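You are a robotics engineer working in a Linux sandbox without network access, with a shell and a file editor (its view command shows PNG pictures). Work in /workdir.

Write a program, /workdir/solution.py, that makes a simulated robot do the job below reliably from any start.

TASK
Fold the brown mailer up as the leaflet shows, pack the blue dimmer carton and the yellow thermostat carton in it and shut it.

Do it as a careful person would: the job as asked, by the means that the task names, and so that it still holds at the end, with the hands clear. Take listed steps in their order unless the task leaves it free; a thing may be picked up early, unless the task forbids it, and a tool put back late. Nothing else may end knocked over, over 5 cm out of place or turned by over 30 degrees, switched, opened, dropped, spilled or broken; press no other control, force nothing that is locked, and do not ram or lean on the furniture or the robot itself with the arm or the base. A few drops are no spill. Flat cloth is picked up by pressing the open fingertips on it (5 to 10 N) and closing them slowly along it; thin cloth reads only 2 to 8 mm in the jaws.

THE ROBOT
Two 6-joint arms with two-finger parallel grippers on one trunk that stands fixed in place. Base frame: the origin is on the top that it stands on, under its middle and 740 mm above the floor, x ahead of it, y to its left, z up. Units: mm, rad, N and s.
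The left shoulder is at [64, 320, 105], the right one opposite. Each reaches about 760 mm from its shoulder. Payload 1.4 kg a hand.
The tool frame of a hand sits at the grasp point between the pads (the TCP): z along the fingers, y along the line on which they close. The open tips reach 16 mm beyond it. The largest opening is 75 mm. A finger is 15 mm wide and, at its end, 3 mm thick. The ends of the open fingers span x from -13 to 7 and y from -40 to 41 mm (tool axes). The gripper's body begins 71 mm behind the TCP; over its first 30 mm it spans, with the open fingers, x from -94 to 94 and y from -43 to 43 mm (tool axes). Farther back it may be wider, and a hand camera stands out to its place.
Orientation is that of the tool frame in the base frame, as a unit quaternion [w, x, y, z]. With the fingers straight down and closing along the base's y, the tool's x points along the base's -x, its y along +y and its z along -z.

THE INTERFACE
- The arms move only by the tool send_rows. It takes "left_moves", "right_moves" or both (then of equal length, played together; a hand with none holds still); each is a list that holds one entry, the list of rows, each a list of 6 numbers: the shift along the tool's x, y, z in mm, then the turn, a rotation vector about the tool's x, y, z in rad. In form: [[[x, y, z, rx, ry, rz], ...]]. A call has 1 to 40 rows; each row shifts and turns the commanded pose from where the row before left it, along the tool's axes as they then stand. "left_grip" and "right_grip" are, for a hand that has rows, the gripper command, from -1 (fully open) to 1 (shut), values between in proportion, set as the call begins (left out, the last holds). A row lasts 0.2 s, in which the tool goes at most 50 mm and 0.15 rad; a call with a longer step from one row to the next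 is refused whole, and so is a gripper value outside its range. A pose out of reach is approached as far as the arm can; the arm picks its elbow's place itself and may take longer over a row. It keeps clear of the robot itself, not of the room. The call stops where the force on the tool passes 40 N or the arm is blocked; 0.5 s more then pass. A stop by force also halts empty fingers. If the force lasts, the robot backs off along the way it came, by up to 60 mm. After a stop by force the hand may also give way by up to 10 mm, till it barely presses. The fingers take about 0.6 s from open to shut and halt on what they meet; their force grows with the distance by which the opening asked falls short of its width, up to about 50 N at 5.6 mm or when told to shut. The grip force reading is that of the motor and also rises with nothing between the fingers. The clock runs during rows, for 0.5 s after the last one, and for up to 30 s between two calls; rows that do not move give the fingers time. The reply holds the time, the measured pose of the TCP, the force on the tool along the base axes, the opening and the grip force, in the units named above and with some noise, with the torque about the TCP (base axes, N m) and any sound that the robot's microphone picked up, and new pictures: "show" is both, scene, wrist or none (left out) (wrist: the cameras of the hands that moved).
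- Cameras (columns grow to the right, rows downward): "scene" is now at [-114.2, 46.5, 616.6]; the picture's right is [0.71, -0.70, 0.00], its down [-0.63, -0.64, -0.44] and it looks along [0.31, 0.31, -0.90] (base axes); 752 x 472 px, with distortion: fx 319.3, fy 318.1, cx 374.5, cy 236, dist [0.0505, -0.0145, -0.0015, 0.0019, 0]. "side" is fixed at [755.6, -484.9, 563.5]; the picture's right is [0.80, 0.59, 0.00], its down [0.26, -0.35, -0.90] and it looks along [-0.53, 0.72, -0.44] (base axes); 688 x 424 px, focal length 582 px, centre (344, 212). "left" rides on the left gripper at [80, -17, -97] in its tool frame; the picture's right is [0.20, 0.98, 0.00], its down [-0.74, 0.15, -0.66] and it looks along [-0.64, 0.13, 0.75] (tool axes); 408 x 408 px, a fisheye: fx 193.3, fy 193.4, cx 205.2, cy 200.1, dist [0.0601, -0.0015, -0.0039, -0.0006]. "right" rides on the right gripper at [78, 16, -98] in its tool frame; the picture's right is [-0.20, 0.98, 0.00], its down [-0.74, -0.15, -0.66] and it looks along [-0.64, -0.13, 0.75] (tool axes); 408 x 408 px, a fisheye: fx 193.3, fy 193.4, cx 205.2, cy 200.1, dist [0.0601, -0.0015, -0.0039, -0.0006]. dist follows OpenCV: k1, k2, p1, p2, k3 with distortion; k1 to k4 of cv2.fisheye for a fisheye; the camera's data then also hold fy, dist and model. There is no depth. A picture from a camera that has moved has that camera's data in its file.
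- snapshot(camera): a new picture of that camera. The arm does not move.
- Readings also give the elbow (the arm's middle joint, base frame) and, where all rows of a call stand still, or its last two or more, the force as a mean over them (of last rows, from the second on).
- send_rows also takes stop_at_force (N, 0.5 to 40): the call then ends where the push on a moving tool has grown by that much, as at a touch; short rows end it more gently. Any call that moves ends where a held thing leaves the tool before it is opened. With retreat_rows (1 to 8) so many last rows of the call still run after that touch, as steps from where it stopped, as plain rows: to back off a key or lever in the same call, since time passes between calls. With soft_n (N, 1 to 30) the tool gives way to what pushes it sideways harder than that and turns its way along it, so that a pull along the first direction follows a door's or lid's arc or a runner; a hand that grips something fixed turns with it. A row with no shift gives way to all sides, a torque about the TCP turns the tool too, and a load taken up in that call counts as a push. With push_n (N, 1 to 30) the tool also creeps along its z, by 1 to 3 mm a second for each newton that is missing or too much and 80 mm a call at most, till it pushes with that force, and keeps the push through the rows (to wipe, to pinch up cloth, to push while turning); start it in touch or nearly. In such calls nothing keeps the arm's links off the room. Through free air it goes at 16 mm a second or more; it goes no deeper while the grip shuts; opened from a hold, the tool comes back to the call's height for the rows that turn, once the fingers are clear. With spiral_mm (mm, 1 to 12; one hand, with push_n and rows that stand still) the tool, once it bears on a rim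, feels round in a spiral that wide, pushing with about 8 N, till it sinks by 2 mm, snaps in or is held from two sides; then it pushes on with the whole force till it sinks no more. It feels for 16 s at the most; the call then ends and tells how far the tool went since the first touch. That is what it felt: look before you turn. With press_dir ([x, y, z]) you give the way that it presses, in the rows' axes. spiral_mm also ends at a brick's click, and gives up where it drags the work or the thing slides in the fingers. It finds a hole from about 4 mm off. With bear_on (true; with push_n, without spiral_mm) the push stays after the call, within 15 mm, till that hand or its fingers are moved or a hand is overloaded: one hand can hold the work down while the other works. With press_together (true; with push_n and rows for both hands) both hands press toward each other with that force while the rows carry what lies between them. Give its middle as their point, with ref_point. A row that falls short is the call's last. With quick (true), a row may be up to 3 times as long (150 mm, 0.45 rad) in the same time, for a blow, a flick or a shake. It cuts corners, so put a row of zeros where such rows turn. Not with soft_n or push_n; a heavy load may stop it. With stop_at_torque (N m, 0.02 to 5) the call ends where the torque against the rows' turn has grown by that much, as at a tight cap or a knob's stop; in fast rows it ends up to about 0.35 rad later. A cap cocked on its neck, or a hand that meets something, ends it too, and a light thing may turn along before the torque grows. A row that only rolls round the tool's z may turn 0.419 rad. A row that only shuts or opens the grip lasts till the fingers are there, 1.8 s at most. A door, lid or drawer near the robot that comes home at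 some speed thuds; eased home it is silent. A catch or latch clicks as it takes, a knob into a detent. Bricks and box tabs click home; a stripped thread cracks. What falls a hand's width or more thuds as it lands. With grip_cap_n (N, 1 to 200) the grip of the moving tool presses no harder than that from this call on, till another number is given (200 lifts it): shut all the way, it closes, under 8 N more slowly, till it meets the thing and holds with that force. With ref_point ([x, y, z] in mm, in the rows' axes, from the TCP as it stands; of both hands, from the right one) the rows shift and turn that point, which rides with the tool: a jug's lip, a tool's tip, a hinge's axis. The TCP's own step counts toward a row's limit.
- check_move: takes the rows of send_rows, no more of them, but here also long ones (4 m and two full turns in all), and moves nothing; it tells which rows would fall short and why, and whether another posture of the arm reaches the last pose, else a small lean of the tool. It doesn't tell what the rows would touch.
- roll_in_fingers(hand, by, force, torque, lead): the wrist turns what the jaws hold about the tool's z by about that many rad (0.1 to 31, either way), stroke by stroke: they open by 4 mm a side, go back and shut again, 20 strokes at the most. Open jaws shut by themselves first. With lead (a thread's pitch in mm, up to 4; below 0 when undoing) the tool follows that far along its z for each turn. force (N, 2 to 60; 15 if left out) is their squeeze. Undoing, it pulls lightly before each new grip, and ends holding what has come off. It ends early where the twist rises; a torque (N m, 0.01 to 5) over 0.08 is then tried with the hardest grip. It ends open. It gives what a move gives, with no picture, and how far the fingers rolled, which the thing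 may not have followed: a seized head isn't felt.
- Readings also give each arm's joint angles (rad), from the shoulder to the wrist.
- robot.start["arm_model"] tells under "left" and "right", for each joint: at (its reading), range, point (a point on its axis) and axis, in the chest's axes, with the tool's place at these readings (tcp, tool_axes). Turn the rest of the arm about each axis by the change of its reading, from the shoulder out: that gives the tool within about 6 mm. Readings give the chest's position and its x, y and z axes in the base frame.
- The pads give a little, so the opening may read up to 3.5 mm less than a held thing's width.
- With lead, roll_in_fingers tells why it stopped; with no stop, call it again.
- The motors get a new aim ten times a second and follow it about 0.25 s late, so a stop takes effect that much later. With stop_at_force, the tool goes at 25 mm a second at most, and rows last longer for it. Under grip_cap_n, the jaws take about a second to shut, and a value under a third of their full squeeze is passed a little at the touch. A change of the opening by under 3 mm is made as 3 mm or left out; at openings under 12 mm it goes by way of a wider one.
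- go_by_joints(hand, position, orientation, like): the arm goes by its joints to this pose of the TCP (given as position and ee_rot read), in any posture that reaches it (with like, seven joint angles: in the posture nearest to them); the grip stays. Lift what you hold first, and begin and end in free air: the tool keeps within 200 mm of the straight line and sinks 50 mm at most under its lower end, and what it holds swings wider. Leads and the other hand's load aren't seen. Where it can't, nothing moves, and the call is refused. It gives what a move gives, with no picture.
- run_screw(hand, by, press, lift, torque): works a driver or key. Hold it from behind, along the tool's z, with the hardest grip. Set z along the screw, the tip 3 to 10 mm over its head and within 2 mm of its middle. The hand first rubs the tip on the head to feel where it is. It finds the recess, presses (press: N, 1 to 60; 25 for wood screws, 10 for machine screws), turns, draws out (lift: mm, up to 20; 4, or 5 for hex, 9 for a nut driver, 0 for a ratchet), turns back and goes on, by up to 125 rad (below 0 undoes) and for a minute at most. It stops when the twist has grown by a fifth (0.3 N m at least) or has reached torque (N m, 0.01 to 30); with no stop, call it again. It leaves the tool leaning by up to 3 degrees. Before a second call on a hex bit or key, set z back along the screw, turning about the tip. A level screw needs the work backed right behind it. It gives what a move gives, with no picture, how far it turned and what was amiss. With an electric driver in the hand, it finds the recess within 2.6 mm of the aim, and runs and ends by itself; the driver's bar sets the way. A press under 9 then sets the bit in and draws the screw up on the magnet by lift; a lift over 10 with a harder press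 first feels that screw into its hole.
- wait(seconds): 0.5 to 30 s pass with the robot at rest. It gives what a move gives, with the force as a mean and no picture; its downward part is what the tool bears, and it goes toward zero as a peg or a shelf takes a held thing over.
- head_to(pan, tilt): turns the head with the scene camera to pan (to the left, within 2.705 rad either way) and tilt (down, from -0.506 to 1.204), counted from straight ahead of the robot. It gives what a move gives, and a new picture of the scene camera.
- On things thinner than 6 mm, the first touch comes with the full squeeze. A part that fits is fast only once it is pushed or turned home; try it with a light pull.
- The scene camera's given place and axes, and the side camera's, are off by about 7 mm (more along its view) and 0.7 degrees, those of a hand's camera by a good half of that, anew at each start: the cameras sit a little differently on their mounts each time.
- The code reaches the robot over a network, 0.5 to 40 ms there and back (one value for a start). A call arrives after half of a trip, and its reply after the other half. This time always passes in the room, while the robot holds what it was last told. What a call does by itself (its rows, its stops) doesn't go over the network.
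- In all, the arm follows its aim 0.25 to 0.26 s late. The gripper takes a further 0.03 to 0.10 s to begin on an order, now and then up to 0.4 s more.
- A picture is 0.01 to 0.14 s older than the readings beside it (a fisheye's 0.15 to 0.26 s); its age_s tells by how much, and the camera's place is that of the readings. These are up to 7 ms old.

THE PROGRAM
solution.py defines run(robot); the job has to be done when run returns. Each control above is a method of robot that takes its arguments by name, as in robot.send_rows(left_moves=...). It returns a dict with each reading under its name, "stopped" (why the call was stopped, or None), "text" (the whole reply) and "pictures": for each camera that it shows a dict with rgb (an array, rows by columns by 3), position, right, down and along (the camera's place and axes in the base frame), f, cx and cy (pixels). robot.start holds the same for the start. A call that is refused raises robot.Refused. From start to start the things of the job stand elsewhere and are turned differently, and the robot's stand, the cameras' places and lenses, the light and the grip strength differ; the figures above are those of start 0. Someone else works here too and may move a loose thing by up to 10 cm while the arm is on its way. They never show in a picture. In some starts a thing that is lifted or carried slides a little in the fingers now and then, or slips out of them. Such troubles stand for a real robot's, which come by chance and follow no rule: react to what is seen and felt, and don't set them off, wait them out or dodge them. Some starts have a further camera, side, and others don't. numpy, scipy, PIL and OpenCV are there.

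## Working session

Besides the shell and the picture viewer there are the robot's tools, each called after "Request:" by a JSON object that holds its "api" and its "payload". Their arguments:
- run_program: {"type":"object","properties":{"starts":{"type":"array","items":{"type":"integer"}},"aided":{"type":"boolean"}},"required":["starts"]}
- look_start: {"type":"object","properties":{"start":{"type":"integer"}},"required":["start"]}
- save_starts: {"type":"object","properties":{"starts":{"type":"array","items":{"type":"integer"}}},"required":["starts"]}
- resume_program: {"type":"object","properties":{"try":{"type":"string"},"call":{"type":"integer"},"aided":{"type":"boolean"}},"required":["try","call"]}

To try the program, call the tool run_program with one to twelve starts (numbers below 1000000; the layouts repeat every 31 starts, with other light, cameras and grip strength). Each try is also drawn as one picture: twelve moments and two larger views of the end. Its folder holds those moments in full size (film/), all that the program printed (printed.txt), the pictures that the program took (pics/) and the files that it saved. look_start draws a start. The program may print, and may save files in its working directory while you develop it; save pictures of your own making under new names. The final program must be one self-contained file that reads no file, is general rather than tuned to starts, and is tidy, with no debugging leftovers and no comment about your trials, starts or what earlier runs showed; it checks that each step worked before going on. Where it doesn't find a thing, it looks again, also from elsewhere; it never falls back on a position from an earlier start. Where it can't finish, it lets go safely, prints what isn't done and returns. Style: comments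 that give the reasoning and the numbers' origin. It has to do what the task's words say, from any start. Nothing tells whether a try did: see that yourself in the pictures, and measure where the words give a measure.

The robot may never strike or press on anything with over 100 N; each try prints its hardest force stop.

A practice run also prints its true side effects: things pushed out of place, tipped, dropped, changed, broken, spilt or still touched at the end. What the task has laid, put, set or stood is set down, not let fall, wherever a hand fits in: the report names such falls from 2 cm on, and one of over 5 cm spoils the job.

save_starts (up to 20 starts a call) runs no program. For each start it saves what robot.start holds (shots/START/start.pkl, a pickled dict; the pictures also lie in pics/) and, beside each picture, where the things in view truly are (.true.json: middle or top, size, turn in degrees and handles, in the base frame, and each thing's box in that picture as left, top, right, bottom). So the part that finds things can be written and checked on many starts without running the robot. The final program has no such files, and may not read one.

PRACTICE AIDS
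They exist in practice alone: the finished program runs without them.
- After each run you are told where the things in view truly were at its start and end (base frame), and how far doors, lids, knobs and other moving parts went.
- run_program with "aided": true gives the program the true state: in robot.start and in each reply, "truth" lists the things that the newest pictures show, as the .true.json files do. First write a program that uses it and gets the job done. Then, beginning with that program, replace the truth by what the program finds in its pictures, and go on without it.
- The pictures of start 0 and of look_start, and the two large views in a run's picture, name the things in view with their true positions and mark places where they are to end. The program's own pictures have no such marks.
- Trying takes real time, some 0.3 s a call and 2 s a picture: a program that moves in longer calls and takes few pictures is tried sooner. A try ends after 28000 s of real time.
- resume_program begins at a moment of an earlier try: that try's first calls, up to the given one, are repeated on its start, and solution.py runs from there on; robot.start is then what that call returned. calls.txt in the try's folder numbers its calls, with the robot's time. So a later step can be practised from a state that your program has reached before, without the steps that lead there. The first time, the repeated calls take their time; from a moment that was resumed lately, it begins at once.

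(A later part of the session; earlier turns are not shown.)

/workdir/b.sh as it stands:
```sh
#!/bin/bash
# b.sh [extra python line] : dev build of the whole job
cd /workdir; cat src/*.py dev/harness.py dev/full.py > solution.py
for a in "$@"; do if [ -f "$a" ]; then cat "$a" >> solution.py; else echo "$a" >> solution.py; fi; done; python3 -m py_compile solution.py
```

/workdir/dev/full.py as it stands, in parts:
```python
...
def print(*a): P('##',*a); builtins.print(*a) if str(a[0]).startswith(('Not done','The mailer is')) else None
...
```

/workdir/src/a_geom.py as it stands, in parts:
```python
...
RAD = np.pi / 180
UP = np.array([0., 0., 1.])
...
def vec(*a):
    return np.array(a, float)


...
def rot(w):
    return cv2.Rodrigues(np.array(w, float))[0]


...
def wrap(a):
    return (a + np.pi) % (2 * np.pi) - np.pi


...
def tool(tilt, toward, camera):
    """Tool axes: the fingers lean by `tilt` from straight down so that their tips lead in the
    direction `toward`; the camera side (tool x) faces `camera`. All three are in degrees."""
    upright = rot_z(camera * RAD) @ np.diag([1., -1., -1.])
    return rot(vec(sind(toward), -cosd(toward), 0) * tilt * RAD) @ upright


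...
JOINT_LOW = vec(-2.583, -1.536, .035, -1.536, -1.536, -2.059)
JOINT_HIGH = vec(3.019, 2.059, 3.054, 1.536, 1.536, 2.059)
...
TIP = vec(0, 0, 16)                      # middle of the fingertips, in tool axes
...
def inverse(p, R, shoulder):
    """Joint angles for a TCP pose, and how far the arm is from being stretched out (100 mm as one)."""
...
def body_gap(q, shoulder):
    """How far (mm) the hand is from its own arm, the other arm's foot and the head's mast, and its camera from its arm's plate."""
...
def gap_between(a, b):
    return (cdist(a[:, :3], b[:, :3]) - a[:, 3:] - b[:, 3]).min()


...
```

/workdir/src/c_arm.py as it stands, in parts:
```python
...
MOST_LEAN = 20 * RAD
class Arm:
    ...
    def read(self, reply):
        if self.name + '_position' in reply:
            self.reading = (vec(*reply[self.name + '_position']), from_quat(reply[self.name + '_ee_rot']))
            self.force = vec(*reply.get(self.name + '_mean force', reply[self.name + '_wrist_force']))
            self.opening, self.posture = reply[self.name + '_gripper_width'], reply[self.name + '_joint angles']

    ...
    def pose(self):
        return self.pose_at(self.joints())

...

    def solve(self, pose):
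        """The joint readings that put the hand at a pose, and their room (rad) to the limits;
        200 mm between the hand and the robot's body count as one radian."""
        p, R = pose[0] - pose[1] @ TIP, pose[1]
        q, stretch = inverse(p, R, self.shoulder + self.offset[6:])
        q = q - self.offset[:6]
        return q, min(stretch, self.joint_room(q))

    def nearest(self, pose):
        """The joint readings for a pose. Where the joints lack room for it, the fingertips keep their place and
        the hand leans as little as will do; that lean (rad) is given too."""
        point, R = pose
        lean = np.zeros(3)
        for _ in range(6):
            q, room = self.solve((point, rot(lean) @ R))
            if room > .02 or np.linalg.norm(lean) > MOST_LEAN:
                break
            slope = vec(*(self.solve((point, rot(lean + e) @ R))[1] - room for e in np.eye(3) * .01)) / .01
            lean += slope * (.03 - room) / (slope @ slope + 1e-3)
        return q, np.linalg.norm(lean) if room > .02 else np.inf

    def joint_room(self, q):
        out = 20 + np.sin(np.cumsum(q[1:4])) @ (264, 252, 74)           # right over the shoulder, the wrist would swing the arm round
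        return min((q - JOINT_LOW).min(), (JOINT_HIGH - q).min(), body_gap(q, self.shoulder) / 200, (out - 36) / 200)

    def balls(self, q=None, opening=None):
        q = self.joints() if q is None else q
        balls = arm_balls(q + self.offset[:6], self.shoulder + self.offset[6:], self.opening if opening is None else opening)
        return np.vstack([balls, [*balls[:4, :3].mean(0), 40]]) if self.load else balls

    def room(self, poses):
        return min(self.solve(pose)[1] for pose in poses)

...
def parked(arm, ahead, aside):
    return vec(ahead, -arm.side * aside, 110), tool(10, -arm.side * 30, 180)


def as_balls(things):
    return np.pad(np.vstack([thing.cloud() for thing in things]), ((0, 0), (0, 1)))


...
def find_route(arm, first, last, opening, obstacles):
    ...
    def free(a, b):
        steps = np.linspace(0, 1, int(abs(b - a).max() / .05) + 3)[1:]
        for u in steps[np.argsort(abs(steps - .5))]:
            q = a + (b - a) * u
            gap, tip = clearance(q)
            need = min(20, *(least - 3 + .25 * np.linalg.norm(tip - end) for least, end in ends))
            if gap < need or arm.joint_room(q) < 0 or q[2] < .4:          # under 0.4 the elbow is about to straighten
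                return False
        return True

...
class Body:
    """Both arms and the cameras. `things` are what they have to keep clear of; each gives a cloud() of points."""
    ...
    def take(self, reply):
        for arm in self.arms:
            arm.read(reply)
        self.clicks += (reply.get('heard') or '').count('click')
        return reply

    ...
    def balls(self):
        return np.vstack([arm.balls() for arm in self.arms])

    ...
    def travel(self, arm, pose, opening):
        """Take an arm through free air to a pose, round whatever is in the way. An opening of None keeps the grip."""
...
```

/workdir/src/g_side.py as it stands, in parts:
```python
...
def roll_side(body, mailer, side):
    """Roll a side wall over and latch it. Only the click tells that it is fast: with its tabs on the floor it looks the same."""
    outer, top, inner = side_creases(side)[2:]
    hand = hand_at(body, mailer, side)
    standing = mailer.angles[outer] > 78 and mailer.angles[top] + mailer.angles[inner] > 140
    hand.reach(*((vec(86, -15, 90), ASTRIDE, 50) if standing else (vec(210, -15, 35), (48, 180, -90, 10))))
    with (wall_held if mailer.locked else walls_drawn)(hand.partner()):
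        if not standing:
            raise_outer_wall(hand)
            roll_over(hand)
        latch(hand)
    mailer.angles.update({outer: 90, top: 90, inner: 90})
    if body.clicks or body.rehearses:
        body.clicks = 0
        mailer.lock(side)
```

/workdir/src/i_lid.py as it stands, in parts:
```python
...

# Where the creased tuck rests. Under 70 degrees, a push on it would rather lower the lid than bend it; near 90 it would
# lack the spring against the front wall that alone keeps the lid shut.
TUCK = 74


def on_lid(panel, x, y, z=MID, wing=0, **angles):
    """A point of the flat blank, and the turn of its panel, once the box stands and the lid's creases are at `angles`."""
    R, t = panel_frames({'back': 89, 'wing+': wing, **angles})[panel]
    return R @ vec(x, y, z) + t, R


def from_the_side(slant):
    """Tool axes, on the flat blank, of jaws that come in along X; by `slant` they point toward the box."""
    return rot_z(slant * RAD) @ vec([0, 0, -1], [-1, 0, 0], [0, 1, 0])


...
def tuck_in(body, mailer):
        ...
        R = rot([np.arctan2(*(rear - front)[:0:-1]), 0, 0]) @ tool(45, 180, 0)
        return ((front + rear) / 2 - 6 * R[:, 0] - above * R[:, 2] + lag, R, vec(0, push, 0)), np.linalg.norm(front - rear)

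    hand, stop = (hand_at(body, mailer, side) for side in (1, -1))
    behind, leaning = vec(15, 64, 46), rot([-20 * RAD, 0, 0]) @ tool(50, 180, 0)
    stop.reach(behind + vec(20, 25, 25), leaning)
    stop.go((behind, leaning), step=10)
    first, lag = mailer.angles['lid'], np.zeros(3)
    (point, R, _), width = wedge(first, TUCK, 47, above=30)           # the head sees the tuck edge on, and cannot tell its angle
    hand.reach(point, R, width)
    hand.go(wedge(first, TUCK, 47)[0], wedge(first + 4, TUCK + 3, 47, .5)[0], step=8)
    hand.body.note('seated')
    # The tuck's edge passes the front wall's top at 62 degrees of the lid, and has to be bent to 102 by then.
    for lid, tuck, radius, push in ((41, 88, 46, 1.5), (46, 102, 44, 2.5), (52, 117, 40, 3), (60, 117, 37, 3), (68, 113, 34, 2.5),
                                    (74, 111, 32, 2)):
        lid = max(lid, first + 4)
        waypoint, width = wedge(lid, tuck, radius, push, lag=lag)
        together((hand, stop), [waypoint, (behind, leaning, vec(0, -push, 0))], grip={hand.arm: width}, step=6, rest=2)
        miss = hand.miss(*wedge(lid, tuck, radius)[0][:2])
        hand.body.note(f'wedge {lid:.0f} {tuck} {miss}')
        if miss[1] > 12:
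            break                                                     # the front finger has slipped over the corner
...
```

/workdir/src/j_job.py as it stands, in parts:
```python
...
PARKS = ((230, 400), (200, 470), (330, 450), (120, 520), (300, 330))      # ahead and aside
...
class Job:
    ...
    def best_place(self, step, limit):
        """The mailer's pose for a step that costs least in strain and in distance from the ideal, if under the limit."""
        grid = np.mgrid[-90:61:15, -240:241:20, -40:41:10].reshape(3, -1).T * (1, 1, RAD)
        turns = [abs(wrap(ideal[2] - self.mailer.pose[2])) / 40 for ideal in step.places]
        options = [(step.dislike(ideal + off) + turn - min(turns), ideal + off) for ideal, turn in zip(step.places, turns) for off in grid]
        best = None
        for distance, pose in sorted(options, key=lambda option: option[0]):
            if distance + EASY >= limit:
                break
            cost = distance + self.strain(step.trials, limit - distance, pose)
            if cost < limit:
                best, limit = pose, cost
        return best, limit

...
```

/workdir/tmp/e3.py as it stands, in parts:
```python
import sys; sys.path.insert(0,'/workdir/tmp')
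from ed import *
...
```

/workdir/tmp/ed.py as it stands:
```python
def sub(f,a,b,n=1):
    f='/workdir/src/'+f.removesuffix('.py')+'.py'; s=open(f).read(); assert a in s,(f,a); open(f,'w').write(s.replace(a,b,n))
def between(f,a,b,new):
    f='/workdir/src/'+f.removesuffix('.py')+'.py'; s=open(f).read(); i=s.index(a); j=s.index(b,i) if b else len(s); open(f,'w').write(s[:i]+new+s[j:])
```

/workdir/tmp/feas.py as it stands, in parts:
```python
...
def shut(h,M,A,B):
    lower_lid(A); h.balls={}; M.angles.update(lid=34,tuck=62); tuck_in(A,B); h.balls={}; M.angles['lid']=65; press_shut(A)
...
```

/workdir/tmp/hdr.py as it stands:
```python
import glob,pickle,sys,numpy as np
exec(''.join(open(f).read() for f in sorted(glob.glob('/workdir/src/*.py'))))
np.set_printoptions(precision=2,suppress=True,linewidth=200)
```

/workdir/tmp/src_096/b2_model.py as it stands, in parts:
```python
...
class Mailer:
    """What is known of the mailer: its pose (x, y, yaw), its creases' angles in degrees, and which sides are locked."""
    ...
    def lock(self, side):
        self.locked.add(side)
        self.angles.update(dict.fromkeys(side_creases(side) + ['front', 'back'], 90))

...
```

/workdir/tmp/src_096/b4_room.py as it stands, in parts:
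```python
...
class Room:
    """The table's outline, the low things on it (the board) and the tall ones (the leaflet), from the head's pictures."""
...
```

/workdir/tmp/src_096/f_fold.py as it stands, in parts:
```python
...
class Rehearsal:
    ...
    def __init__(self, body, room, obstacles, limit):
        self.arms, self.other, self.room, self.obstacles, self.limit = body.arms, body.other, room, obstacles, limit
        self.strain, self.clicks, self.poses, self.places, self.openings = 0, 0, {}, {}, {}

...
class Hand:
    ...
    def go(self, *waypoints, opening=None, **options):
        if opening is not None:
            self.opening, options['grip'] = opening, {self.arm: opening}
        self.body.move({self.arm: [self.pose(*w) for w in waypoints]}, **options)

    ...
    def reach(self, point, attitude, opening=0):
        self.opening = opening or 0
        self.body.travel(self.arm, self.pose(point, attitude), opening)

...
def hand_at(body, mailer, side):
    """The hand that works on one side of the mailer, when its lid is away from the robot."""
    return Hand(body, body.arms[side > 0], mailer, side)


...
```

```bash
cd /workdir; cat > tmp/e4.py <<'E'
import sys; sys.path.insert(0,'/workdir/tmp')
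from ed import *
sub('f_fold','self.strain, self.clicks, self.poses, self.places, self.openings = 0, 0, {}, {}, {}','self.strain, self.clicks, self.poses, self.places, self.openings = 0, 2, {}, {}, {}')
sub('g_side','if body.clicks or body.rehearses:','if body.clicks:')
sub('i_lid','''above=30)           # the head sees the tuck edge on, and cannot tell its angle''','above=30)')
E
python3 tmp/e4.py; ./b.sh "NOTES=('roll','tuck','fold the wings')"; cat > tmp/t26.py <<'E'
exec(open('/workdir/tmp/hdr.py').read())
import time
def load(run,state,call):
    S=pickle.load(open(f'runs/{run}/state{state}.pkl','rb')); L=pickle.load(open(f'runs/{run}/log.pkl','rb'))
    class R: start=L[0]['reply']
    b=Body(R); b.note=lambda *a:None
    for e in L[:call+1]: b.take(e['reply'])
    for a in b.arms: a.command,a.offset,a.mount=L[call]['cmd'][a.name]
    m=Mailer((0,0,0)); vars(m).update(S['m']); r=Room.__new__(Room); vars(r).update(S['room']); b.things=[r,m]
    b.send=lambda track,*a:print('sent',[len(t) for t in track.values()])
    return b,m
b,m=load('096_start143',485,488)
for TUCK in (62,74):
    hand=hand_at(b,m,1)
    def wedge(lid, tuck, radius, push=0, above=0, lag=0):
        front, rear = on_lid('tuck', 5, 236.2 + radius, 0, lid=lid, tuck=tuck)[0], on_lid('lid', 5, 201, 0, lid=lid)[0]
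        R = rot([np.arctan2(*(rear - front)[:0:-1]), 0, 0]) @ tool(45, 180, 0)
        return ((front + rear) / 2 - 6 * R[:, 0] - above * R[:, 2] + lag, R, vec(0, push, 0)), np.linalg.norm(front - rear)
    (p,R,_),w=wedge(m.angles['lid'],TUCK,47,above=30); pose=hand.pose(p,R); q,lean=b.right.nearest(pose)
    print(pose[0],q,lean,b.right.joint_room(q),gap_between(b.right.balls(q,75),as_balls([m])),gap_between(b.right.balls(q,75),b.left.balls()))
    t=time.time()
    try: hand.reach(p,R,w)
    except Trouble as e: print(e)
    print(time.time()-t)
b,m=load('096_start139',81,139); m.pose=vec(256,-213,175*RAD); m.angles.update(back=85,front=10)
for pl in PARKS[:3]:
    t=time.time()
    try: b.travel(b.right,parked(b.right,*pl),75)
    except Trouble as e: print(e)
    print(time.time()-t)
E
python3 tmp/t26.py
```

```text
[353.55 -32.9  173.15] [ 0.61  0.1   1.55  0.97 -0.46 -0.72] 0.6893647518525955 0.5638506924309694 11.003308794996848 68.24581652230901
the right hand has no way to [354. -33. 173.]
0.0032019615173339844
[351.14 -33.76 169.45] [ 0.47  0.46  1.13  1.51 -0.84 -1.23] 0.16875289049983128 0.029441615305029423 15.472219706796952 55.83878948472639
sent [19]
0.06963562965393066
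sent [19]
0.5197849273681641
sent [24]
0.5589289665222168
sent [20]
0.543574333190918
```

```bash
cd /workdir; cat >> tmp/t26.py <<'E'
b,m=load('096_start143',485,488); TUCK=62; hand=hand_at(b,m,1)
(p,R,_),w=wedge(m.angles['lid'],TUCK,47,above=30); point,R=hand.pose(p,R); arm=b.right
for cap in (9,.1):
  lean=np.zeros(3)
  for _ in range(8):
    q, room = arm.solve((point, rot(lean) @ R)); print(cap,q,round(room,3),lean)
    if room > .02 or np.linalg.norm(lean) > MOST_LEAN: break
    slope = vec(*(arm.solve((point, rot(lean + e) @ R))[1] - room for e in np.eye(3) * .01)) / .01
    st=slope * (.03 - room) / (slope @ slope + 1e-3); lean+=st*min(1,cap/np.linalg.norm(st))
E
python3 tmp/t26.py | tail -12
```

```text
sent [19]
0.469968318939209
sent [24]
0.5208449363708496
sent [20]
0.5055549144744873
9 [ 0.46  1.01  0.24  2.23 -0.86 -1.41] -0.696 [0. 0. 0.]
9 [ 0.61  0.1   1.55  0.97 -0.46 -0.72] 0.564 [-0.07 -0.51 -0.45]
0.1 [ 0.46  1.01  0.24  2.23 -0.86 -1.41] -0.696 [0. 0. 0.]
0.1 [ 0.47  0.77  0.62  1.93 -0.83 -1.29] -0.397 [-0.01 -0.07 -0.07]
0.1 [ 0.47  0.59  0.92  1.68 -0.84 -1.2 ] -0.139 [ 0.02 -0.14 -0.14]
0.1 [ 0.46  0.47  1.09  1.51 -0.84 -1.12] 0.023 [ 0.04 -0.19 -0.19]
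```

```bash
cd /workdir; cat > tmp/e5.py <<'E'
import sys; sys.path.insert(0,'/workdir/tmp')
from ed import *
sub('c_arm','''            lean += slope * (.03 - room) / (slope @ slope + 1e-3)
''','''            lean += slope * min((.03 - room) / (slope @ slope + 1e-3), .12 / (np.linalg.norm(slope) + 1e-9))
''')
sub('c_arm','''        for _ in range(6):
            q, room = self.solve((point, rot(lean) @ R))''','''        for _ in range(7):
            q, room = self.solve((point, rot(lean) @ R))''')
E
python3 tmp/e5.py; ./b.sh "NOTES=('roll','tuck','fold the wings')"; export OMP_NUM_THREADS=1 OPENBLAS_NUM_THREADS=1; time W=1 python3 tmp/dry.py 0 15 3 22 2 18 | grep -v "ideal\|^The mailer\|carry to\|why (0\.[0-5]\|^wall\|stroke from\|^[0-9]*       " | uniq -c | cut -c5-170
```

```text
  1 ######## 0
  1    plan raise the back wall: here inf -> [285.  15. -16.] 0.30 cpu1
  1    plan fold the left ears in: here inf -> [295.   0. -80.] 0.38 cpu6
  1    plan fold the right ears in: here 1.00 -> [ 295.    0. -100.] 0.38 cpu7
  1    plan crease the right side wall: here 1.62 -> [295.   0. -90.] 0.30 cpu9
  1 EXC pose:2432 < rep:2440 < _note:2491 < walls_drawn:1602 < __enter__:141 < roll_side:1775 < perform:2281 < work:2383 < do:2370 < run:2402 TypeError("'function' ob
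  1 calls 246 t 554.8000000000005 cpu 10 07:54:43
  1 ######## 15
  1    plan raise the back wall: here inf -> [ 285. -135.  176.] 1.44 cpu10
  1       why (0.95, 'move', 'lean / (12 * RAD))', 'right', 'raise_front_wall', 1549, '[ 170. -163.  -36.]')
  1    plan raise the back wall: here 1.52 cpu20
  1       why (1.03, 'move', '1 - (self.gaps(balls[:', 'left', 'raise_back_wall', 1510, '[337. -45.  -6.]')
  1    plan raise the front wall: here 1.06 -> [315. -65. -16.] 0.58 cpu21
  4 ## the hands cannot slide the blank
  1    plan fold the left ears in: here inf -> [ 205.  -80. -100.] 0.75 cpu29
  1    plan fold the right ears in: here inf -> [235.  40. -90.] 0.51 cpu32
  1    plan crease the left side wall: here inf -> [ 235. -100.  -90.] 0.59 cpu34
  1    plan crease the right side wall: here inf -> [250. -20. -80.] 0.51 cpu36
  1    plan roll the left side wall over: here 1.50 -> [ 265. -100.  -90.] 0.56 cpu38
  1 EXC pose:2432 < rep:2440 < _note:2491 < walls_drawn:1602 < __enter__:141 < roll_side:1775 < perform:2281 < work:2383 < do:2370 < run:2402 TypeError("'function' ob
  1 calls 256 t 589.2000000000005 cpu 39 07:55:13
  1 ######## 3
  1    plan raise the back wall: here inf -> [285. -15. 196.] 0.30 cpu11
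  1    plan fold the left ears in: here inf -> [295. -80. -90.] 0.50 cpu17
  1    plan fold the right ears in: here inf -> [ 340.    0. -110.] 0.58 cpu19
  1    plan crease the left side wall: here 1.56 -> [355. -60. -90.] 0.51 cpu20
  1    plan crease the right side wall: here 0.51 -> [295.   0. -90.] 0.30 cpu22
  1    plan roll the left side wall over: here 1.39 -> [355.   0. -90.] 0.45 cpu23
  1 EXC pose:2432 < rep:2440 < _note:2491 < walls_drawn:1602 < __enter__:141 < roll_side:1775 < perform:2281 < work:2383 < do:2370 < run:2402 TypeError("'function' ob
  1 calls 259 t 588.1000000000006 cpu 14 07:54:57
  1 ######## 22
  1    plan raise the back wall: here inf -> [225.  75.  -6.] 1.45 cpu33
  1       why (1.14, 'move', 'lean / (12 * RAD))', 'left', 'raise_back_wall', 1526, '[239. 303. 206.]')
  1    plan raise the back wall: here 1.69 cpu44
  1       why (1.38, 'move', 'lean / (12 * RAD))', 'left', 'raise_back_wall', 1526, '[235. 308. 206.]')
  1    plan raise the front wall: here 1.06 -> [210. 115.  -6.] 0.70 cpu46
  1    plan fold the right ears in: here inf -> [ 340.  140. -120.] 0.92 cpu53
  1    plan fold the left ears in: here inf -> [355. 220. -90.] 1.32 cpu65
  1       why (0.75, 'move', 'lean / (12 * RAD))', 'left', 'fold_ears', 1645, '[365. 395.  60.]')
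  1    plan crease the right side wall: here 0.97 -> [325. 160. -90.] 0.71 cpu67
  1    plan crease the left side wall: here 0.90 -> [295.  60. -90.] 0.45 cpu68
  1    plan roll the right side wall over: here 1.55 -> [340.  80. -90.] 0.54 cpu70
  1 EXC pose:2432 < rep:2440 < _note:2491 < walls_drawn:1602 < __enter__:141 < roll_side:1775 < perform:2281 < work:2383 < do:2370 < run:2402 TypeError("'function' ob
  1 calls 266 t 590.6000000000003 cpu 46 07:55:44
  1 ######## 2
  1    plan raise the back wall: here inf -> [225. 125. 186.] 1.36 cpu50
  1       why (0.89, 'move', 'lean / (12 * RAD))', 'right', 'take_edge', 1457, '[ 245. -160.   39.]')
  1    plan raise the back wall: here 1.39 cpu60
  1       why (0.93, 'move', 'lean / (12 * RAD))', 'left', 'raise_back_wall', 1530, '[252. 221. -12.]')
  1    plan raise the front wall: here 0.87 cpu61
  1    plan fold the right ears in: here inf -> [ 280.    0. -100.] 0.42 cpu64
  1    plan fold the left ears in: here inf -> [295.   0. -80.] 0.38 cpu66
  1    plan crease the left side wall: here 1.62 -> [295.   0. -90.] 0.30 cpu68
  1 EXC pose:2432 < rep:2440 < _note:2491 < walls_drawn:1602 < __enter__:141 < roll_side:1775 < perform:2281 < work:2383 < do:2370 < run:2402 TypeError("'function' ob
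  1 calls 246 t 552.6000000000005 cpu 30 07:55:43
  1 ######## 18
  1    plan raise the back wall: here inf -> [285.  15. -16.] 0.30 cpu71
  1    plan fold the right ears in: here inf -> [340.   0. -90.] 0.41 cpu76
  1 EXC pose:2432 < rep:2440 < _note:2491 < walls_drawn:1602 < __enter__:141 < roll_side:1775 < perform:2281 < work:2383 < do:2370 < run:2402 TypeError("'function' ob
  1 calls 230 t 509.60000000000036 cpu 10 07:55:53
real	1m20.535s
user	2m28.854s
sys	0m1.127s
```

```bash
cd /workdir; cat > tmp/e6.py <<'E'
import sys; sys.path.insert(0,'/workdir/tmp')
from ed import *
sub('j_job','''        turns = [abs(wrap(ideal[2] - self.mailer.pose[2])) / 40 for ideal in step.places]
''','''        ease = 40 if self.mailer.angles['back'] < 15 else 4               # a standing lid leaves little to slide the mailer by
        turns = [abs(wrap(ideal[2] - self.mailer.pose[2])) / ease for ideal in step.places]
''')
E
python3 tmp/e6.py; ./b.sh; export OMP_NUM_THREADS=1 OPENBLAS_NUM_THREADS=1; time W=1 python3 tmp/dry.py 0 15 3 22 2 18 | grep -v "ideal\|^The mailer\|carry to\|why (0\.[0-5]\|^wall\|stroke from\|^[0-9]*       " | uniq -c | cut -c5-170 | grep -v "ears in\|crease the\|roll the"
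```

```text
  1 ######## 0
  1    plan raise the back wall: here inf -> [285.  15. -16.] 0.30 cpu1
  1    plan pack the blue dimmer carton: here 1.10 -> [250.   0. -90.] 0.41 cpu12
  1    plan fold the wings and the tuck: here inf -> [265.  20. -80.] 0.50 cpu15
  1    plan lower the lid: here 0.50 cpu16
  1 ## The mailer is folded, packed and shut.
  1 calls 410 t 924.6 cpu 17 07:56:25
  1 ######## 15
  1    plan raise the back wall: here inf -> [ 285. -135.  176.] 1.44 cpu10
  1       why (0.95, 'move', 'lean / (12 * RAD))', 'right', 'raise_front_wall', 1549, '[ 170. -163.  -36.]')
  1    plan raise the back wall: here 1.52 cpu20
  1       why (1.03, 'move', '1 - (self.gaps(balls[:', 'left', 'raise_back_wall', 1510, '[337. -45.  -6.]')
  1    plan raise the front wall: here 1.06 -> [ 225. -115.  186.] 0.67 cpu21
  4 ## the hands cannot slide the blank
  1    plan pack the blue dimmer carton: here 0.50 cpu39
  1    plan pack the yellow thermostat carton: here 0.50 cpu40
  1    plan fold the wings and the tuck: here inf -> [265. -20. -90.] 1.86 cpu55
  1       why (1.77, 'move', '1 - (self.gaps(balls[:', 'left', 'fold_wings', 1905, '[262. 106. 140.]')
  1 ## there is no room to fold the wings and the tuck
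  1 ## Not done: fold the wings and the tuck; lower the lid; tuck the lid in; press the lid shut
  1 calls 414 t 925.9999999999991 cpu 192 07:59:21
  1 ######## 3
  1    plan raise the back wall: here inf -> [285. -15. 196.] 0.30 cpu18
  1    plan pack the blue dimmer carton: here 1.52 -> [295.   0. -90.] 0.30 cpu32
  1    plan fold the wings and the tuck: here inf -> [310.  20. -90.] 0.39 cpu33
  1 ## The mailer is folded, packed and shut.
  1 calls 423 t 952.3 cpu 18 07:56:43
  1 ######## 22
  1    plan raise the back wall: here inf -> [225.  75.  -6.] 1.45 cpu44
  1       why (1.14, 'move', 'lean / (12 * RAD))', 'left', 'raise_back_wall', 1526, '[239. 303. 206.]')
  1    plan raise the back wall: here 1.69 cpu54
  1       why (1.38, 'move', 'lean / (12 * RAD))', 'left', 'raise_back_wall', 1526, '[235. 308. 206.]')
  1    plan raise the front wall: here 1.06 -> [210. 115.  -6.] 0.70 cpu56
  1       why (0.75, 'move', 'lean / (12 * RAD))', 'left', 'fold_ears', 1645, '[365. 395.  60.]')
  1    plan pack the blue dimmer carton: here 0.53 -> [295.  20. -90.] 0.35 cpu79
  1    plan fold the wings and the tuck: here inf -> [325.  60. -80.] 0.60 cpu84
  1    plan lower the lid: here 0.55 cpu85
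  1 ## The mailer is folded, packed and shut.
  1 calls 430 t 952.3999999999993 cpu 50 07:57:34
  1 ######## 2
  1    plan raise the back wall: here inf -> [225. 125. 186.] 1.36 cpu96
  1       why (0.89, 'move', 'lean / (12 * RAD))', 'right', 'take_edge', 1457, '[ 245. -160.   39.]')
  1    plan raise the back wall: here 1.39 cpu106
  1       why (0.93, 'move', 'lean / (12 * RAD))', 'left', 'raise_back_wall', 1530, '[252. 221. -12.]')
  1    plan raise the front wall: here 0.87 cpu107
  1    plan fold the wings and the tuck: here inf -> [310.   0. -90.] 0.36 cpu118
  1 ## The mailer is folded, packed and shut.
  1 calls 404 t 901.7999999999996 cpu 35 07:58:09
  1 ######## 18
  1    plan raise the back wall: here inf -> [285.  15. -16.] 0.30 cpu122
  1    plan fold the wings and the tuck: here inf -> [340. -20. -90.] 0.42 cpu135
  1 ## The mailer is folded, packed and shut.
  1 calls 389 t 858.6999999999996 cpu 16 07:58:25
  1 Not done: fold the wings and the tuck; lower the lid; tuck the lid in; press the lid shut
real	3m13.881s
user	5m26.669s
sys	0m2.481s
```

```bash
cd /workdir; cat > tmp/t27.py <<'E'
exec(open('/workdir/tmp/hdr.py').read())
st=pickle.load(open('shots/0/start.pkl','rb'))
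class R: start=st
b=Body(R); m=Mailer((295,0,-90*RAD)); m.angles.update(back=90,front=90); m.lock(1); m.lock(-1)
hand=hand_at(b,m,1)
print(JOINT_LOW,JOINT_HIGH)
for slant in (2,):
  for a in (0,30,60,90,108,118,128):
    point,R=on_lid('tuck',54,263,tuck=a); 
    for f in (None,-3*UP):
        q,room=b.right.solve(hand.pose(point,R@from_the_side(slant),f)); print(slant,a,q,round(room,2),round(body_gap(q,b.right.shoulder)))
for x in (250,295,340):
  for y in (-60,0,60):
    for yaw in (-100,-90,-80):
      m.pose=vec(x,y,yaw*RAD); out=[]
      for slant in (-20,-10,2,10,20):
        r=[]
        for a in (0,30,60,90,108,128):
            point,R=on_lid('tuck',54,263,tuck=a); r.append(b.right.nearest(hand.pose(point,R@from_the_side(slant),-3*UP))[1]/RAD)
        out.append(max(r))
      print(x,y,yaw,np.round(out))
E
python3 tmp/t27.py
```

```text
[-2.58 -1.54  0.04 -1.54 -1.54 -2.06] [3.02 2.06 3.05 1.54 1.54 2.06]
2 0 [ 0.22 -0.07  2.29 -0.49 -1.35 -0.14] 0.18 214
2 0 [ 0.22 -0.06  2.31 -0.45 -1.34 -0.14] 0.19 206
2 30 [ 0.25 -0.2   2.46 -0.57 -1.31 -0.62] 0.23 184
2 30 [ 0.25 -0.19  2.47 -0.53 -1.3  -0.61] 0.24 182
2 60 [ 0.28 -0.25  2.64 -0.76 -1.26 -1.09] 0.27 145
2 60 [ 0.28 -0.24  2.65 -0.71 -1.26 -1.08] 0.27 140
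2 90 [ 0.29 -0.13  2.77 -1.07 -1.25 -1.56] 0.28 114
2 90 [ 0.29 -0.12  2.79 -1.02 -1.25 -1.54] 0.27 109
2 108 [ 0.28  0.03  2.81 -1.29 -1.25 -1.84] 0.22 109
2 108 [ 0.28  0.04  2.82 -1.24 -1.25 -1.82] 0.24 105
2 118 [ 0.28  0.13  2.8  -1.41 -1.26 -1.99] 0.07 112
2 118 [ 0.28  0.14  2.81 -1.36 -1.26 -1.98] 0.08 108
2 128 [ 0.27  0.23  2.79 -1.51 -1.27 -2.15] -0.09 118
2 128 [ 0.27  0.24  2.79 -1.46 -1.28 -2.14] -0.08 115
250 -60 -100 [inf inf inf inf inf]
250 -60 -90 [inf inf inf inf inf]
250 -60 -80 [inf inf inf inf inf]
250 0 -100 [13. inf inf inf inf]
250 0 -90 [inf inf inf inf inf]
250 0 -80 [inf inf inf inf inf]
250 60 -100 [17. 11.  8.  9. 11.]
250 60 -90 [20. 10.  7. inf 11.]
250 60 -80 [inf 11. inf inf 10.]
295 -60 -100 [inf inf inf inf inf]
295 -60 -90 [inf inf inf inf 11.]
295 -60 -80 [inf inf inf inf 13.]
295 0 -100 [14. 10.  6. inf inf]
295 0 -90 [inf  8.  4. inf 10.]
295 0 -80 [inf inf inf inf 10.]
295 60 -100 [17. 11.  7.  8. 11.]
295 60 -90 [14. 10. inf inf  9.]
295 60 -80 [inf  9.  2.  4.  9.]
340 -60 -100 [inf inf  6. inf inf]
340 -60 -90 [inf inf inf inf 11.]
340 -60 -80 [inf inf inf inf inf]
340 0 -100 [inf inf  6. inf 12.]
340 0 -90 [inf inf inf  4.  9.]
340 0 -80 [inf inf inf  4.  9.]
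340 60 -100 [18. 10.  6. inf 10.]
340 60 -90 [inf 10.  3.  3.  9.]
340 60 -80 [inf inf  1.  2.  7.]
```

```bash
cd /workdir; cat > tmp/e7.py <<'E'
import sys; sys.path.insert(0,'/workdir/tmp')
from ed import *
between('c_arm','''    def solve(self, pose):''','''    def balls(self, q=None''','''    def solve(self, pose):
        """The joint readings that put the hand at a pose, and their room (rad) to each of the limits;
        200 mm between the hand and the robot's body count as one radian."""
        p, R = pose[0] - pose[1] @ TIP, pose[1]
        q, stretch = inverse(p, R, self.shoulder + self.offset[6:])
        q = q - self.offset[:6]
        return q, np.r_[stretch, self.joint_rooms(q)]

    def nearest(self, pose):
        """The joint readings for a pose. Where the joints lack room for it, the fingertips keep their place and
        the hand leans as little as will do; that lean (rad) is given too."""
        point, R = pose
        lean, tight = np.zeros(3), False
        for _ in range(7):
            q, rooms = self.solve((point, rot(lean) @ R))
            if rooms.min() > .02 or np.linalg.norm(lean) > MOST_LEAN:
                break
            tight = tight | (rooms <= .02)
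            slopes = vec(*(self.solve((point, rot(lean + e) @ R))[1] - rooms for e in np.eye(3) * .01)).T[tight] / .01
            step = np.linalg.solve(slopes.T @ slopes + 1e-3 * np.eye(3), slopes.T @ np.maximum(.03 - rooms[tight], 0))
            lean += step * min(1, .12 / (np.linalg.norm(step) + 1e-9))
        return q, np.linalg.norm(lean) if rooms.min() > .02 else np.inf

    def joint_rooms(self, q):
        out = 20 + np.sin(np.cumsum(q[1:4])) @ (264, 252, 74)           # right over the shoulder, the wrist would swing the arm round
        return np.r_[np.minimum(q - JOINT_LOW, JOINT_HIGH - q), body_gap(q, self.shoulder) / 200, (out - 36) / 200]

''')
sub('c_arm','return min(self.solve(pose)[1] for pose in poses)','return min(self.solve(pose)[1].min() for pose in poses)')
sub('c_arm','arm.joint_room(q) < 0','arm.joint_rooms(q).min() < 0')
sub('i_lid','''# Where the creased tuck rests. Under 70 degrees, a push on it would rather lower the lid than bend it; near 90 it would
# lack the spring against the front wall that alone keeps the lid shut.
TUCK = 74
''','''# Where the creased tuck rests. Much flatter, a push on it would lower the lid rather than bend it; near 90 degrees it would
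# lack the spring against the front wall that alone keeps the lid shut.
TUCK = 70
''')
sub('i_lid','wedge(first, TUCK, 47, above=30)','wedge(first, TUCK, 52, above=30)')
sub('i_lid','hand.go(wedge(first, TUCK, 47)[0], wedge(first + 4, TUCK + 3, 47, .5)[0], step=8)','hand.go(wedge(first, TUCK, 52)[0], wedge(first + 4, TUCK + 3, 52, .5)[0], step=8)')
sub('i_lid','((41, 88, 46, 1.5), (46, 102, 44, 2.5), (52, 117, 40, 3), (60, 117, 37, 3), (68, 113, 34, 2.5),','((41, 86, 51, 1.5), (46, 102, 47, 2.5), (52, 117, 42, 3), (60, 117, 38, 3), (68, 113, 34, 2.5),')
E
python3 tmp/e7.py; grep -n "solve(\|joint_room" src/*.py | cut -c1-150; sed -i 's/round(room,2)/round(room.min(),2)/; s/108,128)/108,120.7)/' tmp/t27.py; python3 tmp/t27.py | tail -27
```

```text
src/b3_see.py:147:            x = x - np.linalg.solve(J.T @ J + prior, J.T @ miss + prior @ (x - start))
src/b_flat.py:85:            view.move(-np.linalg.solve(info + np.eye(6) * 1e-3, J.T @ (w * miss)))
src/b_flat.py:114:            shift = -np.linalg.solve(J.T @ (J * w[:, None]) + prior, J.T @ (w * miss) + prior @ total)
src/c_arm.py:44:    def solve(self, pose):
src/c_arm.py:50:        return q, np.r_[stretch, self.joint_rooms(q)]
src/c_arm.py:58:            q, rooms = self.solve((point, rot(lean) @ R))
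src/c_arm.py:62:            slopes = vec(*(self.solve((point, rot(lean + e) @ R))[1] - rooms for e in np.eye(3) * .01)).T[tight] / .01
src/c_arm.py:63:            step = np.linalg.solve(slopes.T @ slopes + 1e-3 * np.eye(3), slopes.T @ np.maximum(.03 - rooms[tight], 0))
src/c_arm.py:67:    def joint_rooms(self, q):
src/c_arm.py:77:        return min(self.solve(pose)[1].min() for pose in poses)
src/c_arm.py:82:        q = self.solve(pose)[0]
src/c_arm.py:125:            if gap < need or arm.joint_rooms(q).min() < 0 or q[2] < .4:          # under 0.4 the elbow is about to straighten
src/d_cal.py:20:        if arm.solve(pose)[1] > .1:
src/d_cal.py:59:            self.solve()
src/d_cal.py:61:    def solve(self):
src/e_drag.py:39:                        options[arm].append((min(ease, .2), way, path, [arm.balls(arm.solve(pose)[0], 0) for pose in path[::2]]))
250 -60 -100 [inf inf inf inf inf]
250 -60 -90 [inf inf  1.  8. 20.]
250 -60 -80 [inf inf inf  5.  8.]
250 0 -100 [16.  6.  9. 17. inf]
250 0 -90 [inf  8.  0.  4. 14.]
250 0 -80 [inf inf  0.  3.  7.]
250 60 -100 [11.  5.  2.  1.  6.]
250 60 -90 [15.  6.  1.  1.  6.]
250 60 -80 [inf  7.  0.  2.  6.]
295 -60 -100 [inf  6.  0.  7. 15.]
295 -60 -90 [inf inf  1.  4.  7.]
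295 -60 -80 [inf inf inf 11.  8.]
295 0 -100 [13.  6.  1.  2. 10.]
295 0 -90 [inf 10.  0.  2.  7.]
295 0 -80 [inf inf  0.  3.  7.]
295 60 -100 [12.  6.  1.  1.  5.]
295 60 -90 [13.  6.  1.  1.  5.]
295 60 -80 [inf 10.  0.  1.  5.]
340 -60 -100 [inf inf  0.  3.  7.]
340 -60 -90 [inf inf  2.  3.  7.]
340 -60 -80 [inf inf inf 14.  8.]
340 0 -100 [inf  6.  0.  1.  6.]
340 0 -90 [inf  9.  0.  2.  6.]
340 0 -80 [inf inf  0.  3.  7.]
340 60 -100 [12.  6.  1.  0.  4.]
340 60 -90 [20.  6.  0.  0.  4.]
340 60 -80 [inf inf  0.  0.  4.]
```

```bash
cd /workdir; sed -i 's/if arm.solve(pose)\[1\] > .1:/if arm.room([pose]) > .1:/' src/d_cal.py; cat src/d_cal.py src/h_pack.py; sed -i 's/^TUCK = 70/TUCK = 71/' src/i_lid.py; ./b.sh; export OMP_NUM_THREADS=1 OPENBLAS_NUM_THREADS=1; time W=1 python3 tmp/dry.py 15 0 3 22 2 18 11 4 | grep -v "ideal\|^The mailer\|carry to\|why (0\.[0-5]\|^wall\|stroke from\|^[0-9]*       " | uniq -c | cut -c5-170
```

```text
# ------------------------------------------------------------------ calibration on the flat blank

AHEAD = vec(0, .46, 1.28, 1.40, 0, 0)     # joint angles: the hand points down, 340 mm ahead


# Ahead, aside and high (mm); tilt, its direction, and roll (degrees). They differ in all three wrist joints.
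SURVEY_POSES = ((50, 0, 100, 10, 0, 0), (20, 70, 70, 30, -50, 40), (80, -50, 80, 25, 70, 70),
                (60, 60, 100, 15, 60, -10), (0, -40, 60, 35, -20, 20), (70, 0, 70, 15, -70, 70))


def survey_pose(arm, blank, number):
    """A pose from which a hand's camera sees the blank; it is made less extreme till the arm can take it."""
    dx, dy, z, tilt, toward, roll = SURVEY_POSES[number % len(SURVEY_POSES)]
    x, y, _ = placed(blank.pose, PIVOT)
    point = vec(np.clip(x, 200, 260) + dx, arm.side * np.clip(arm.side * y + dy, -260, 80), z)
    azimuth = np.arctan2(*(point - arm.shoulder)[1::-1]) / RAD
    for ease in np.linspace(0, .85, 6):
        pose = point, tool(tilt + 30 * ease, azimuth + arm.side * toward * (1 - ease), 180 + arm.side * roll * (1 - ease))
        if arm.room([pose]) > .1:
            break
    return pose


class Survey:
    """Finds the arms' joint offsets and the head camera's true place from pictures of the flat
    blank: it is a large, flat target of known shape that every camera can see."""

    def __init__(self, body):
        self.body, self.poses, self.looks = body, [], []

    def count(self, arm):
        return sum(look[0] is arm for look in self.looks)

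    def enter(self, pose, head_view, shots):
        """Take in the pictures of the blank at one place; `shots` has each arm's views with their joint angles.
        Gives the blank's pose as it then turns out."""
        self.poses.append(pose)
        self.add(head_view)
        for arm, views in shots.items():
            if arm.mount is arm.given_mount and views:
                arm.mount = fit_mount([view for view, _ in views], *arm.mount)
            for view, q in views:
                view.R, view.t = arm.camera_at(q, arm.offset)
                if self.count(arm) < 2:
                    aim_camera(view, self.poses[-1])
                self.add(view, arm, q)
        return self.poses[-1].copy()

    def add(self, view, arm=None, q=None):
        pose = self.poses[-1]
        info = fit_camera(view, pose)
        if info is not None:
            # Edges are found to some 0.7 px; the joints' play lets a hand's camera wander by 1.2 mm more.
            spread = np.linalg.inv(info + np.eye(6) * 1e-4) * .5 + np.eye(6) * (1.5 if arm else .1)
            back = rot_z(-pose[2])
            self.looks.append((arm, q, view.given, len(self.poses) - 1, back @ view.R, back @ (view.t - placed(pose, [0, 0, 0])),
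                               np.linalg.cholesky(np.linalg.inv(spread)).T))
            self.solve()

    def solve(self):
        arms = self.body.arms

        def misfit(x):
            offsets, head, poses = x[:18].reshape(2, 9), x[18:24], x[24:].reshape(-1, 3)
            out = [head / [6, 6, 10, 2.5, 2.5, 2.5], ((poses - self.poses) / [50, 50, .2]).ravel()]
            for arm, offset in zip(arms, offsets):
                # The hand lies 2 to 6 degrees off its reading, yet straight ahead only some millimetres.
                drift = arm.true_tcp(AHEAD, offset)[0] - forward(AHEAD, arm.shoulder)[0]
                out += [offset[:6] / RAD / [.6, .6, .6, 3.5, 3.5, 3.5], drift / 5]
            for arm, q, given, k, R, t, weight in self.looks:
                A, a = arm.camera_at(q, offsets[arms.index(arm)]) if arm else remounted(given, head)
                miss = weight @ np.r_[a - placed(poses[k], t), rotvec(A @ (rot_z(poses[k, 2]) @ R).T) * 200]
                out.append(miss / (1 + miss @ miss / 25) ** .25)      # a wrong match counts for less
            return np.concatenate(out)

        x = np.r_[arms[0].offset, arms[1].offset, self.body.head_shift, np.ravel(self.poses)]
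        x = least_squares(misfit, x, x_scale='jac', max_nfev=15).x
        arms[0].offset, arms[1].offset, self.body.head_shift = x[:9], x[9:18], x[18:24]
        self.poses = list(x[24:].reshape(-1, 3))


# ------------------------------------------------------------------ packing

PACKING = (0, None, -90, 25)             # pitched, so that the hand's plate clears the standing lid


def choose_grasp(body, carton):
    """The hand that takes a carton. Close to a shoulder its camera leaves no room to pitch it as for packing; the carton
    is then carried aslant, and swivels level between the pads as it is set down."""
    options = []
    for arm, carton.pose, pitch in product(body.arms, (carton.pose, carton.pose + (0, 0, np.pi)), (25, 12, 0, -12)):
        attitude = (0, None, -90, pitch)
        poses = [Hand(body, arm, carton, 1).pose(z * UP, attitude) for z in (0, 62)]
        joints, leans = zip(*map(arm.nearest, poses))
        gap = min(gap_between(arm.balls(q, 75), body.other(arm).balls()) for q in joints)
        cost = max(leans) - .3 * pitch * RAD - .1 * min(arm.room(poses), .3) + max(0, 60 - gap) / 100
        options.append((cost, arm, carton.pose, attitude))
    _, arm, carton.pose, carton.grasp = min(options, key=lambda option: option[0])
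    return Hand(body, arm, carton, 1)


def take_carton(hand, carton):
    """Grip a carton across its width, 2 mm over what it stands on; that is felt, since it tells how low to set it down."""
    body, low, grasp = hand.body, vec(0, 0, carton.foot + 3), carton.grasp
    hand.follow((low + 42 * UP, grasp), step=15)
    body.touch({hand.arm: hand.pose(low, grasp)}, known=False)
    low = low + hand.miss(low, grasp)[2] * UP
    body.note('landed')
    if low[2] > carton.foot + 15:
        raise Trouble(f'the fingers came down on the {carton.name}')
    hand.go((low + 2 * UP, grasp), rest=0)
    hand.go((low + 2 * UP, grasp), opening=0, rest=7, grip_cap_n=25)
    body.note('gripped')
    if not body.holds(hand.arm, carton.size[0] - 6):
        raise Trouble(f'the fingers missed the {carton.name}')
    hand.arm.load = carton
    hand.go((vec(0, 0, 92 if carton.foot == 3 else 55), grasp), step=15)


def set_down(hand, point, attitude):
    """Lower the hand's carton till it stands at a point, and let go of it."""
    body, carton, low = hand.body, hand.arm.load, point + 5 * UP
    lag = hand.follow((low + 76 * UP, attitude), (low + 28 * UP, attitude), step=15) * (1, 1, 0)
    if hand.miss(low + 28 * UP, attitude)[2] < 11:                    # held lightly, it swivels level
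        hand.go((low + lag - 5 * UP, attitude), step=6, rest=3, opening=0, grip_cap_n=8)
    body.note('set')
    if hand.miss(low, attitude)[2] > 14:
        hand.go((low + 85 * UP, attitude), step=15, opening=0, grip_cap_n=25)
        raise Trouble(f'the {carton.name} does not go down')
    hand.go((low + lag - 2 * UP, attitude), opening=carton.size[0] + 9, rest=4, grip_cap_n=200)
    hand.arm.load = None
    hand.go((low + vec(0, -8, 88), attitude), step=18)
  1 ######## 15
  1    plan raise the back wall: here inf -> [ 285. -135.  176.] 1.44 cpu10
  1       why (0.95, 'move', 'lean / (12 * RAD))', 'right', 'raise_front_wall', 1551, '[ 170. -163.  -36.]')
  1    plan raise the back wall: here 1.52 cpu21
  1       why (1.03, 'move', '1 - (self.gaps(balls[:', 'left', 'raise_back_wall', 1512, '[337. -45.  -6.]')
  1    plan raise the front wall: here 1.06 -> [ 225. -115.  186.] 0.67 cpu22
  4 ## the hands cannot slide the blank
  1    plan fold the left ears in: here inf -> [ 205.  -80. -100.] 0.75 cpu30
  1    plan fold the right ears in: here inf -> [235.  40. -90.] 0.51 cpu32
  1    plan crease the left side wall: here inf -> [ 235. -100.  -90.] 0.59 cpu35
  1    plan crease the right side wall: here inf -> [250. -20. -80.] 0.51 cpu37
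  1    plan roll the left side wall over: here 1.50 -> [ 265. -100.  -90.] 0.56 cpu39
  1    plan roll the right side wall over: here 1.33 -> [295. -80. -90.] 0.50 cpu41
  1    plan pack the blue dimmer carton: here 0.50 cpu42
  1    plan pack the yellow thermostat carton: here 0.50 cpu42
  1    plan fold the wings and the tuck: here inf -> [ 325.  -80. -110.] 0.97 cpu51
  1    plan lower the lid: here inf -> [250. -40. -90.] 0.45 cpu53
  1 ## The mailer is folded, packed and shut.
  1 calls 428 t 984.9999999999995 cpu 55 08:01:59
  1 ######## 0
  1    plan raise the back wall: here inf -> [285.  15. -16.] 0.30 cpu1
  1    plan fold the left ears in: here inf -> [295.   0. -80.] 0.38 cpu6
  1    plan fold the right ears in: here 1.00 -> [ 295.    0. -100.] 0.38 cpu8
  1    plan crease the right side wall: here 1.62 -> [295.   0. -90.] 0.30 cpu10
  1    plan pack the blue dimmer carton: here 1.10 -> [250.   0. -90.] 0.41 cpu12
  1 ## The mailer is folded, packed and shut.
  1 calls 403 t 905.6999999999999 cpu 16 08:01:19
  1 ######## 3
  1    plan raise the back wall: here inf -> [285. -15. 196.] 0.30 cpu17
  1    plan fold the left ears in: here inf -> [295. -80. -90.] 0.50 cpu23
  1    plan fold the right ears in: here inf -> [ 340.    0. -110.] 0.58 cpu25
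  1    plan crease the left side wall: here 1.56 -> [355. -60. -90.] 0.51 cpu27
  1    plan crease the right side wall: here 0.51 -> [295.   0. -90.] 0.30 cpu28
  1    plan roll the left side wall over: here 1.39 -> [355.   0. -90.] 0.45 cpu30
  1    plan pack the blue dimmer carton: here 1.52 -> [295.   0. -90.] 0.30 cpu32
  1    plan fold the wings and the tuck: here 0.80 -> [295.  20. -90.] 0.35 cpu34
  1 ## The mailer is folded, packed and shut.
  1 calls 423 t 953.7 cpu 20 08:01:39
  1 ######## 22
  1    plan raise the back wall: here inf -> [225.  75.  -6.] 1.45 cpu45
  1       why (1.14, 'move', 'lean / (12 * RAD))', 'left', 'raise_back_wall', 1528, '[239. 303. 206.]')
  1    plan raise the back wall: here 1.69 cpu55
  1       why (1.38, 'move', 'lean / (12 * RAD))', 'left', 'raise_back_wall', 1528, '[235. 308. 206.]')
  1    plan raise the front wall: here 1.06 -> [210. 115.  -6.] 0.70 cpu57
  1    plan fold the right ears in: here inf -> [ 340.  140. -120.] 0.92 cpu63
  1    plan fold the left ears in: here inf -> [355. 220. -90.] 1.32 cpu76
  1       why (0.75, 'move', 'lean / (12 * RAD))', 'left', 'fold_ears', 1647, '[365. 395.  60.]')
  1    plan crease the right side wall: here inf -> [325. 160. -90.] 0.71 cpu78
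  1    plan crease the left side wall: here 0.90 -> [295.  60. -90.] 0.45 cpu79
  1    plan roll the right side wall over: here 1.55 -> [340.  80. -90.] 0.54 cpu80
  1    plan roll the left side wall over: here 0.53 cpu81
  1    plan pack the blue dimmer carton: here 0.53 -> [295.  20. -90.] 0.35 cpu82
  1    plan fold the wings and the tuck: here inf -> [325.  60. -80.] 0.60 cpu87
  1    plan lower the lid: here 0.55 cpu88
  1 ## The mailer is folded, packed and shut.
  1 calls 430 t 953.9999999999993 cpu 53 08:02:33
  1 ######## 2
  1    plan raise the back wall: here inf -> [225. 125. 186.] 1.36 cpu64
  1       why (0.89, 'move', 'lean / (12 * RAD))', 'right', 'take_edge', 1459, '[ 245. -160.   39.]')
  1    plan raise the back wall: here 1.39 cpu74
  1       why (0.93, 'move', 'lean / (12 * RAD))', 'left', 'raise_back_wall', 1532, '[252. 221. -12.]')
  1    plan raise the front wall: here 0.87 cpu75
  1    plan fold the right ears in: here inf -> [ 280.    0. -100.] 0.42 cpu78
  1    plan fold the left ears in: here inf -> [295.   0. -80.] 0.38 cpu80
  1    plan crease the left side wall: here 1.62 -> [295.   0. -90.] 0.30 cpu81
  1 ## The mailer is folded, packed and shut.
  1 calls 397 t 886.2999999999997 cpu 33 08:02:32
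  1 ######## 18
  1    plan raise the back wall: here inf -> [285.  15. -16.] 0.30 cpu89
  1    plan fold the right ears in: here inf -> [340.   0. -90.] 0.41 cpu95
  1 ## The mailer is folded, packed and shut.
  1 calls 382 t 845.1999999999996 cpu 14 08:02:46
  1 ######## 11
  1    plan raise the back wall: here inf -> [285. -15. 196.] 0.30 cpu90
  1    plan fold the left ears in: here inf -> [295.   0. -80.] 0.38 cpu94
  1    plan fold the right ears in: here 1.00 -> [ 295.    0. -100.] 0.38 cpu95
  1    plan crease the right side wall: here 1.62 -> [295.   0. -90.] 0.30 cpu98
  1    plan pack the blue dimmer carton: here 1.24 -> [250.   0. -90.] 0.41 cpu100
  1 ## The mailer is folded, packed and shut.
  1 calls 403 t 915.3000000000001 cpu 15 08:02:48
  1 ######## 4
  1    plan raise the back wall: here inf -> [300. -35. 186.] 0.45 cpu104
  1    plan fold the left ears in: here inf -> [340. -80. -90.] 0.53 cpu109
  1    plan fold the right ears in: here inf -> [ 340.  -40. -110.] 0.62 cpu110
  1    plan crease the left side wall: here 1.72 -> [ 340.  -60. -100.] 0.57 cpu112
  1    plan crease the right side wall: here 0.57 -> [310. -20. -90.] 0.36 cpu113
  1    plan roll the left side wall over: here 1.12 -> [ 325.  -20. -100.] 0.47 cpu114
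  1    plan roll the right side wall over: here 0.89 -> [295.   0. -90.] 0.30 cpu116
  1    plan fold the wings and the tuck: here 0.88 -> [310.   0. -90.] 0.37 cpu118
  1 ## The mailer is folded, packed and shut.
  1 calls 413 t 942.0999999999995 cpu 19 08:03:05
real	2m2.109s
user	3m43.063s
sys	0m1.340s
```

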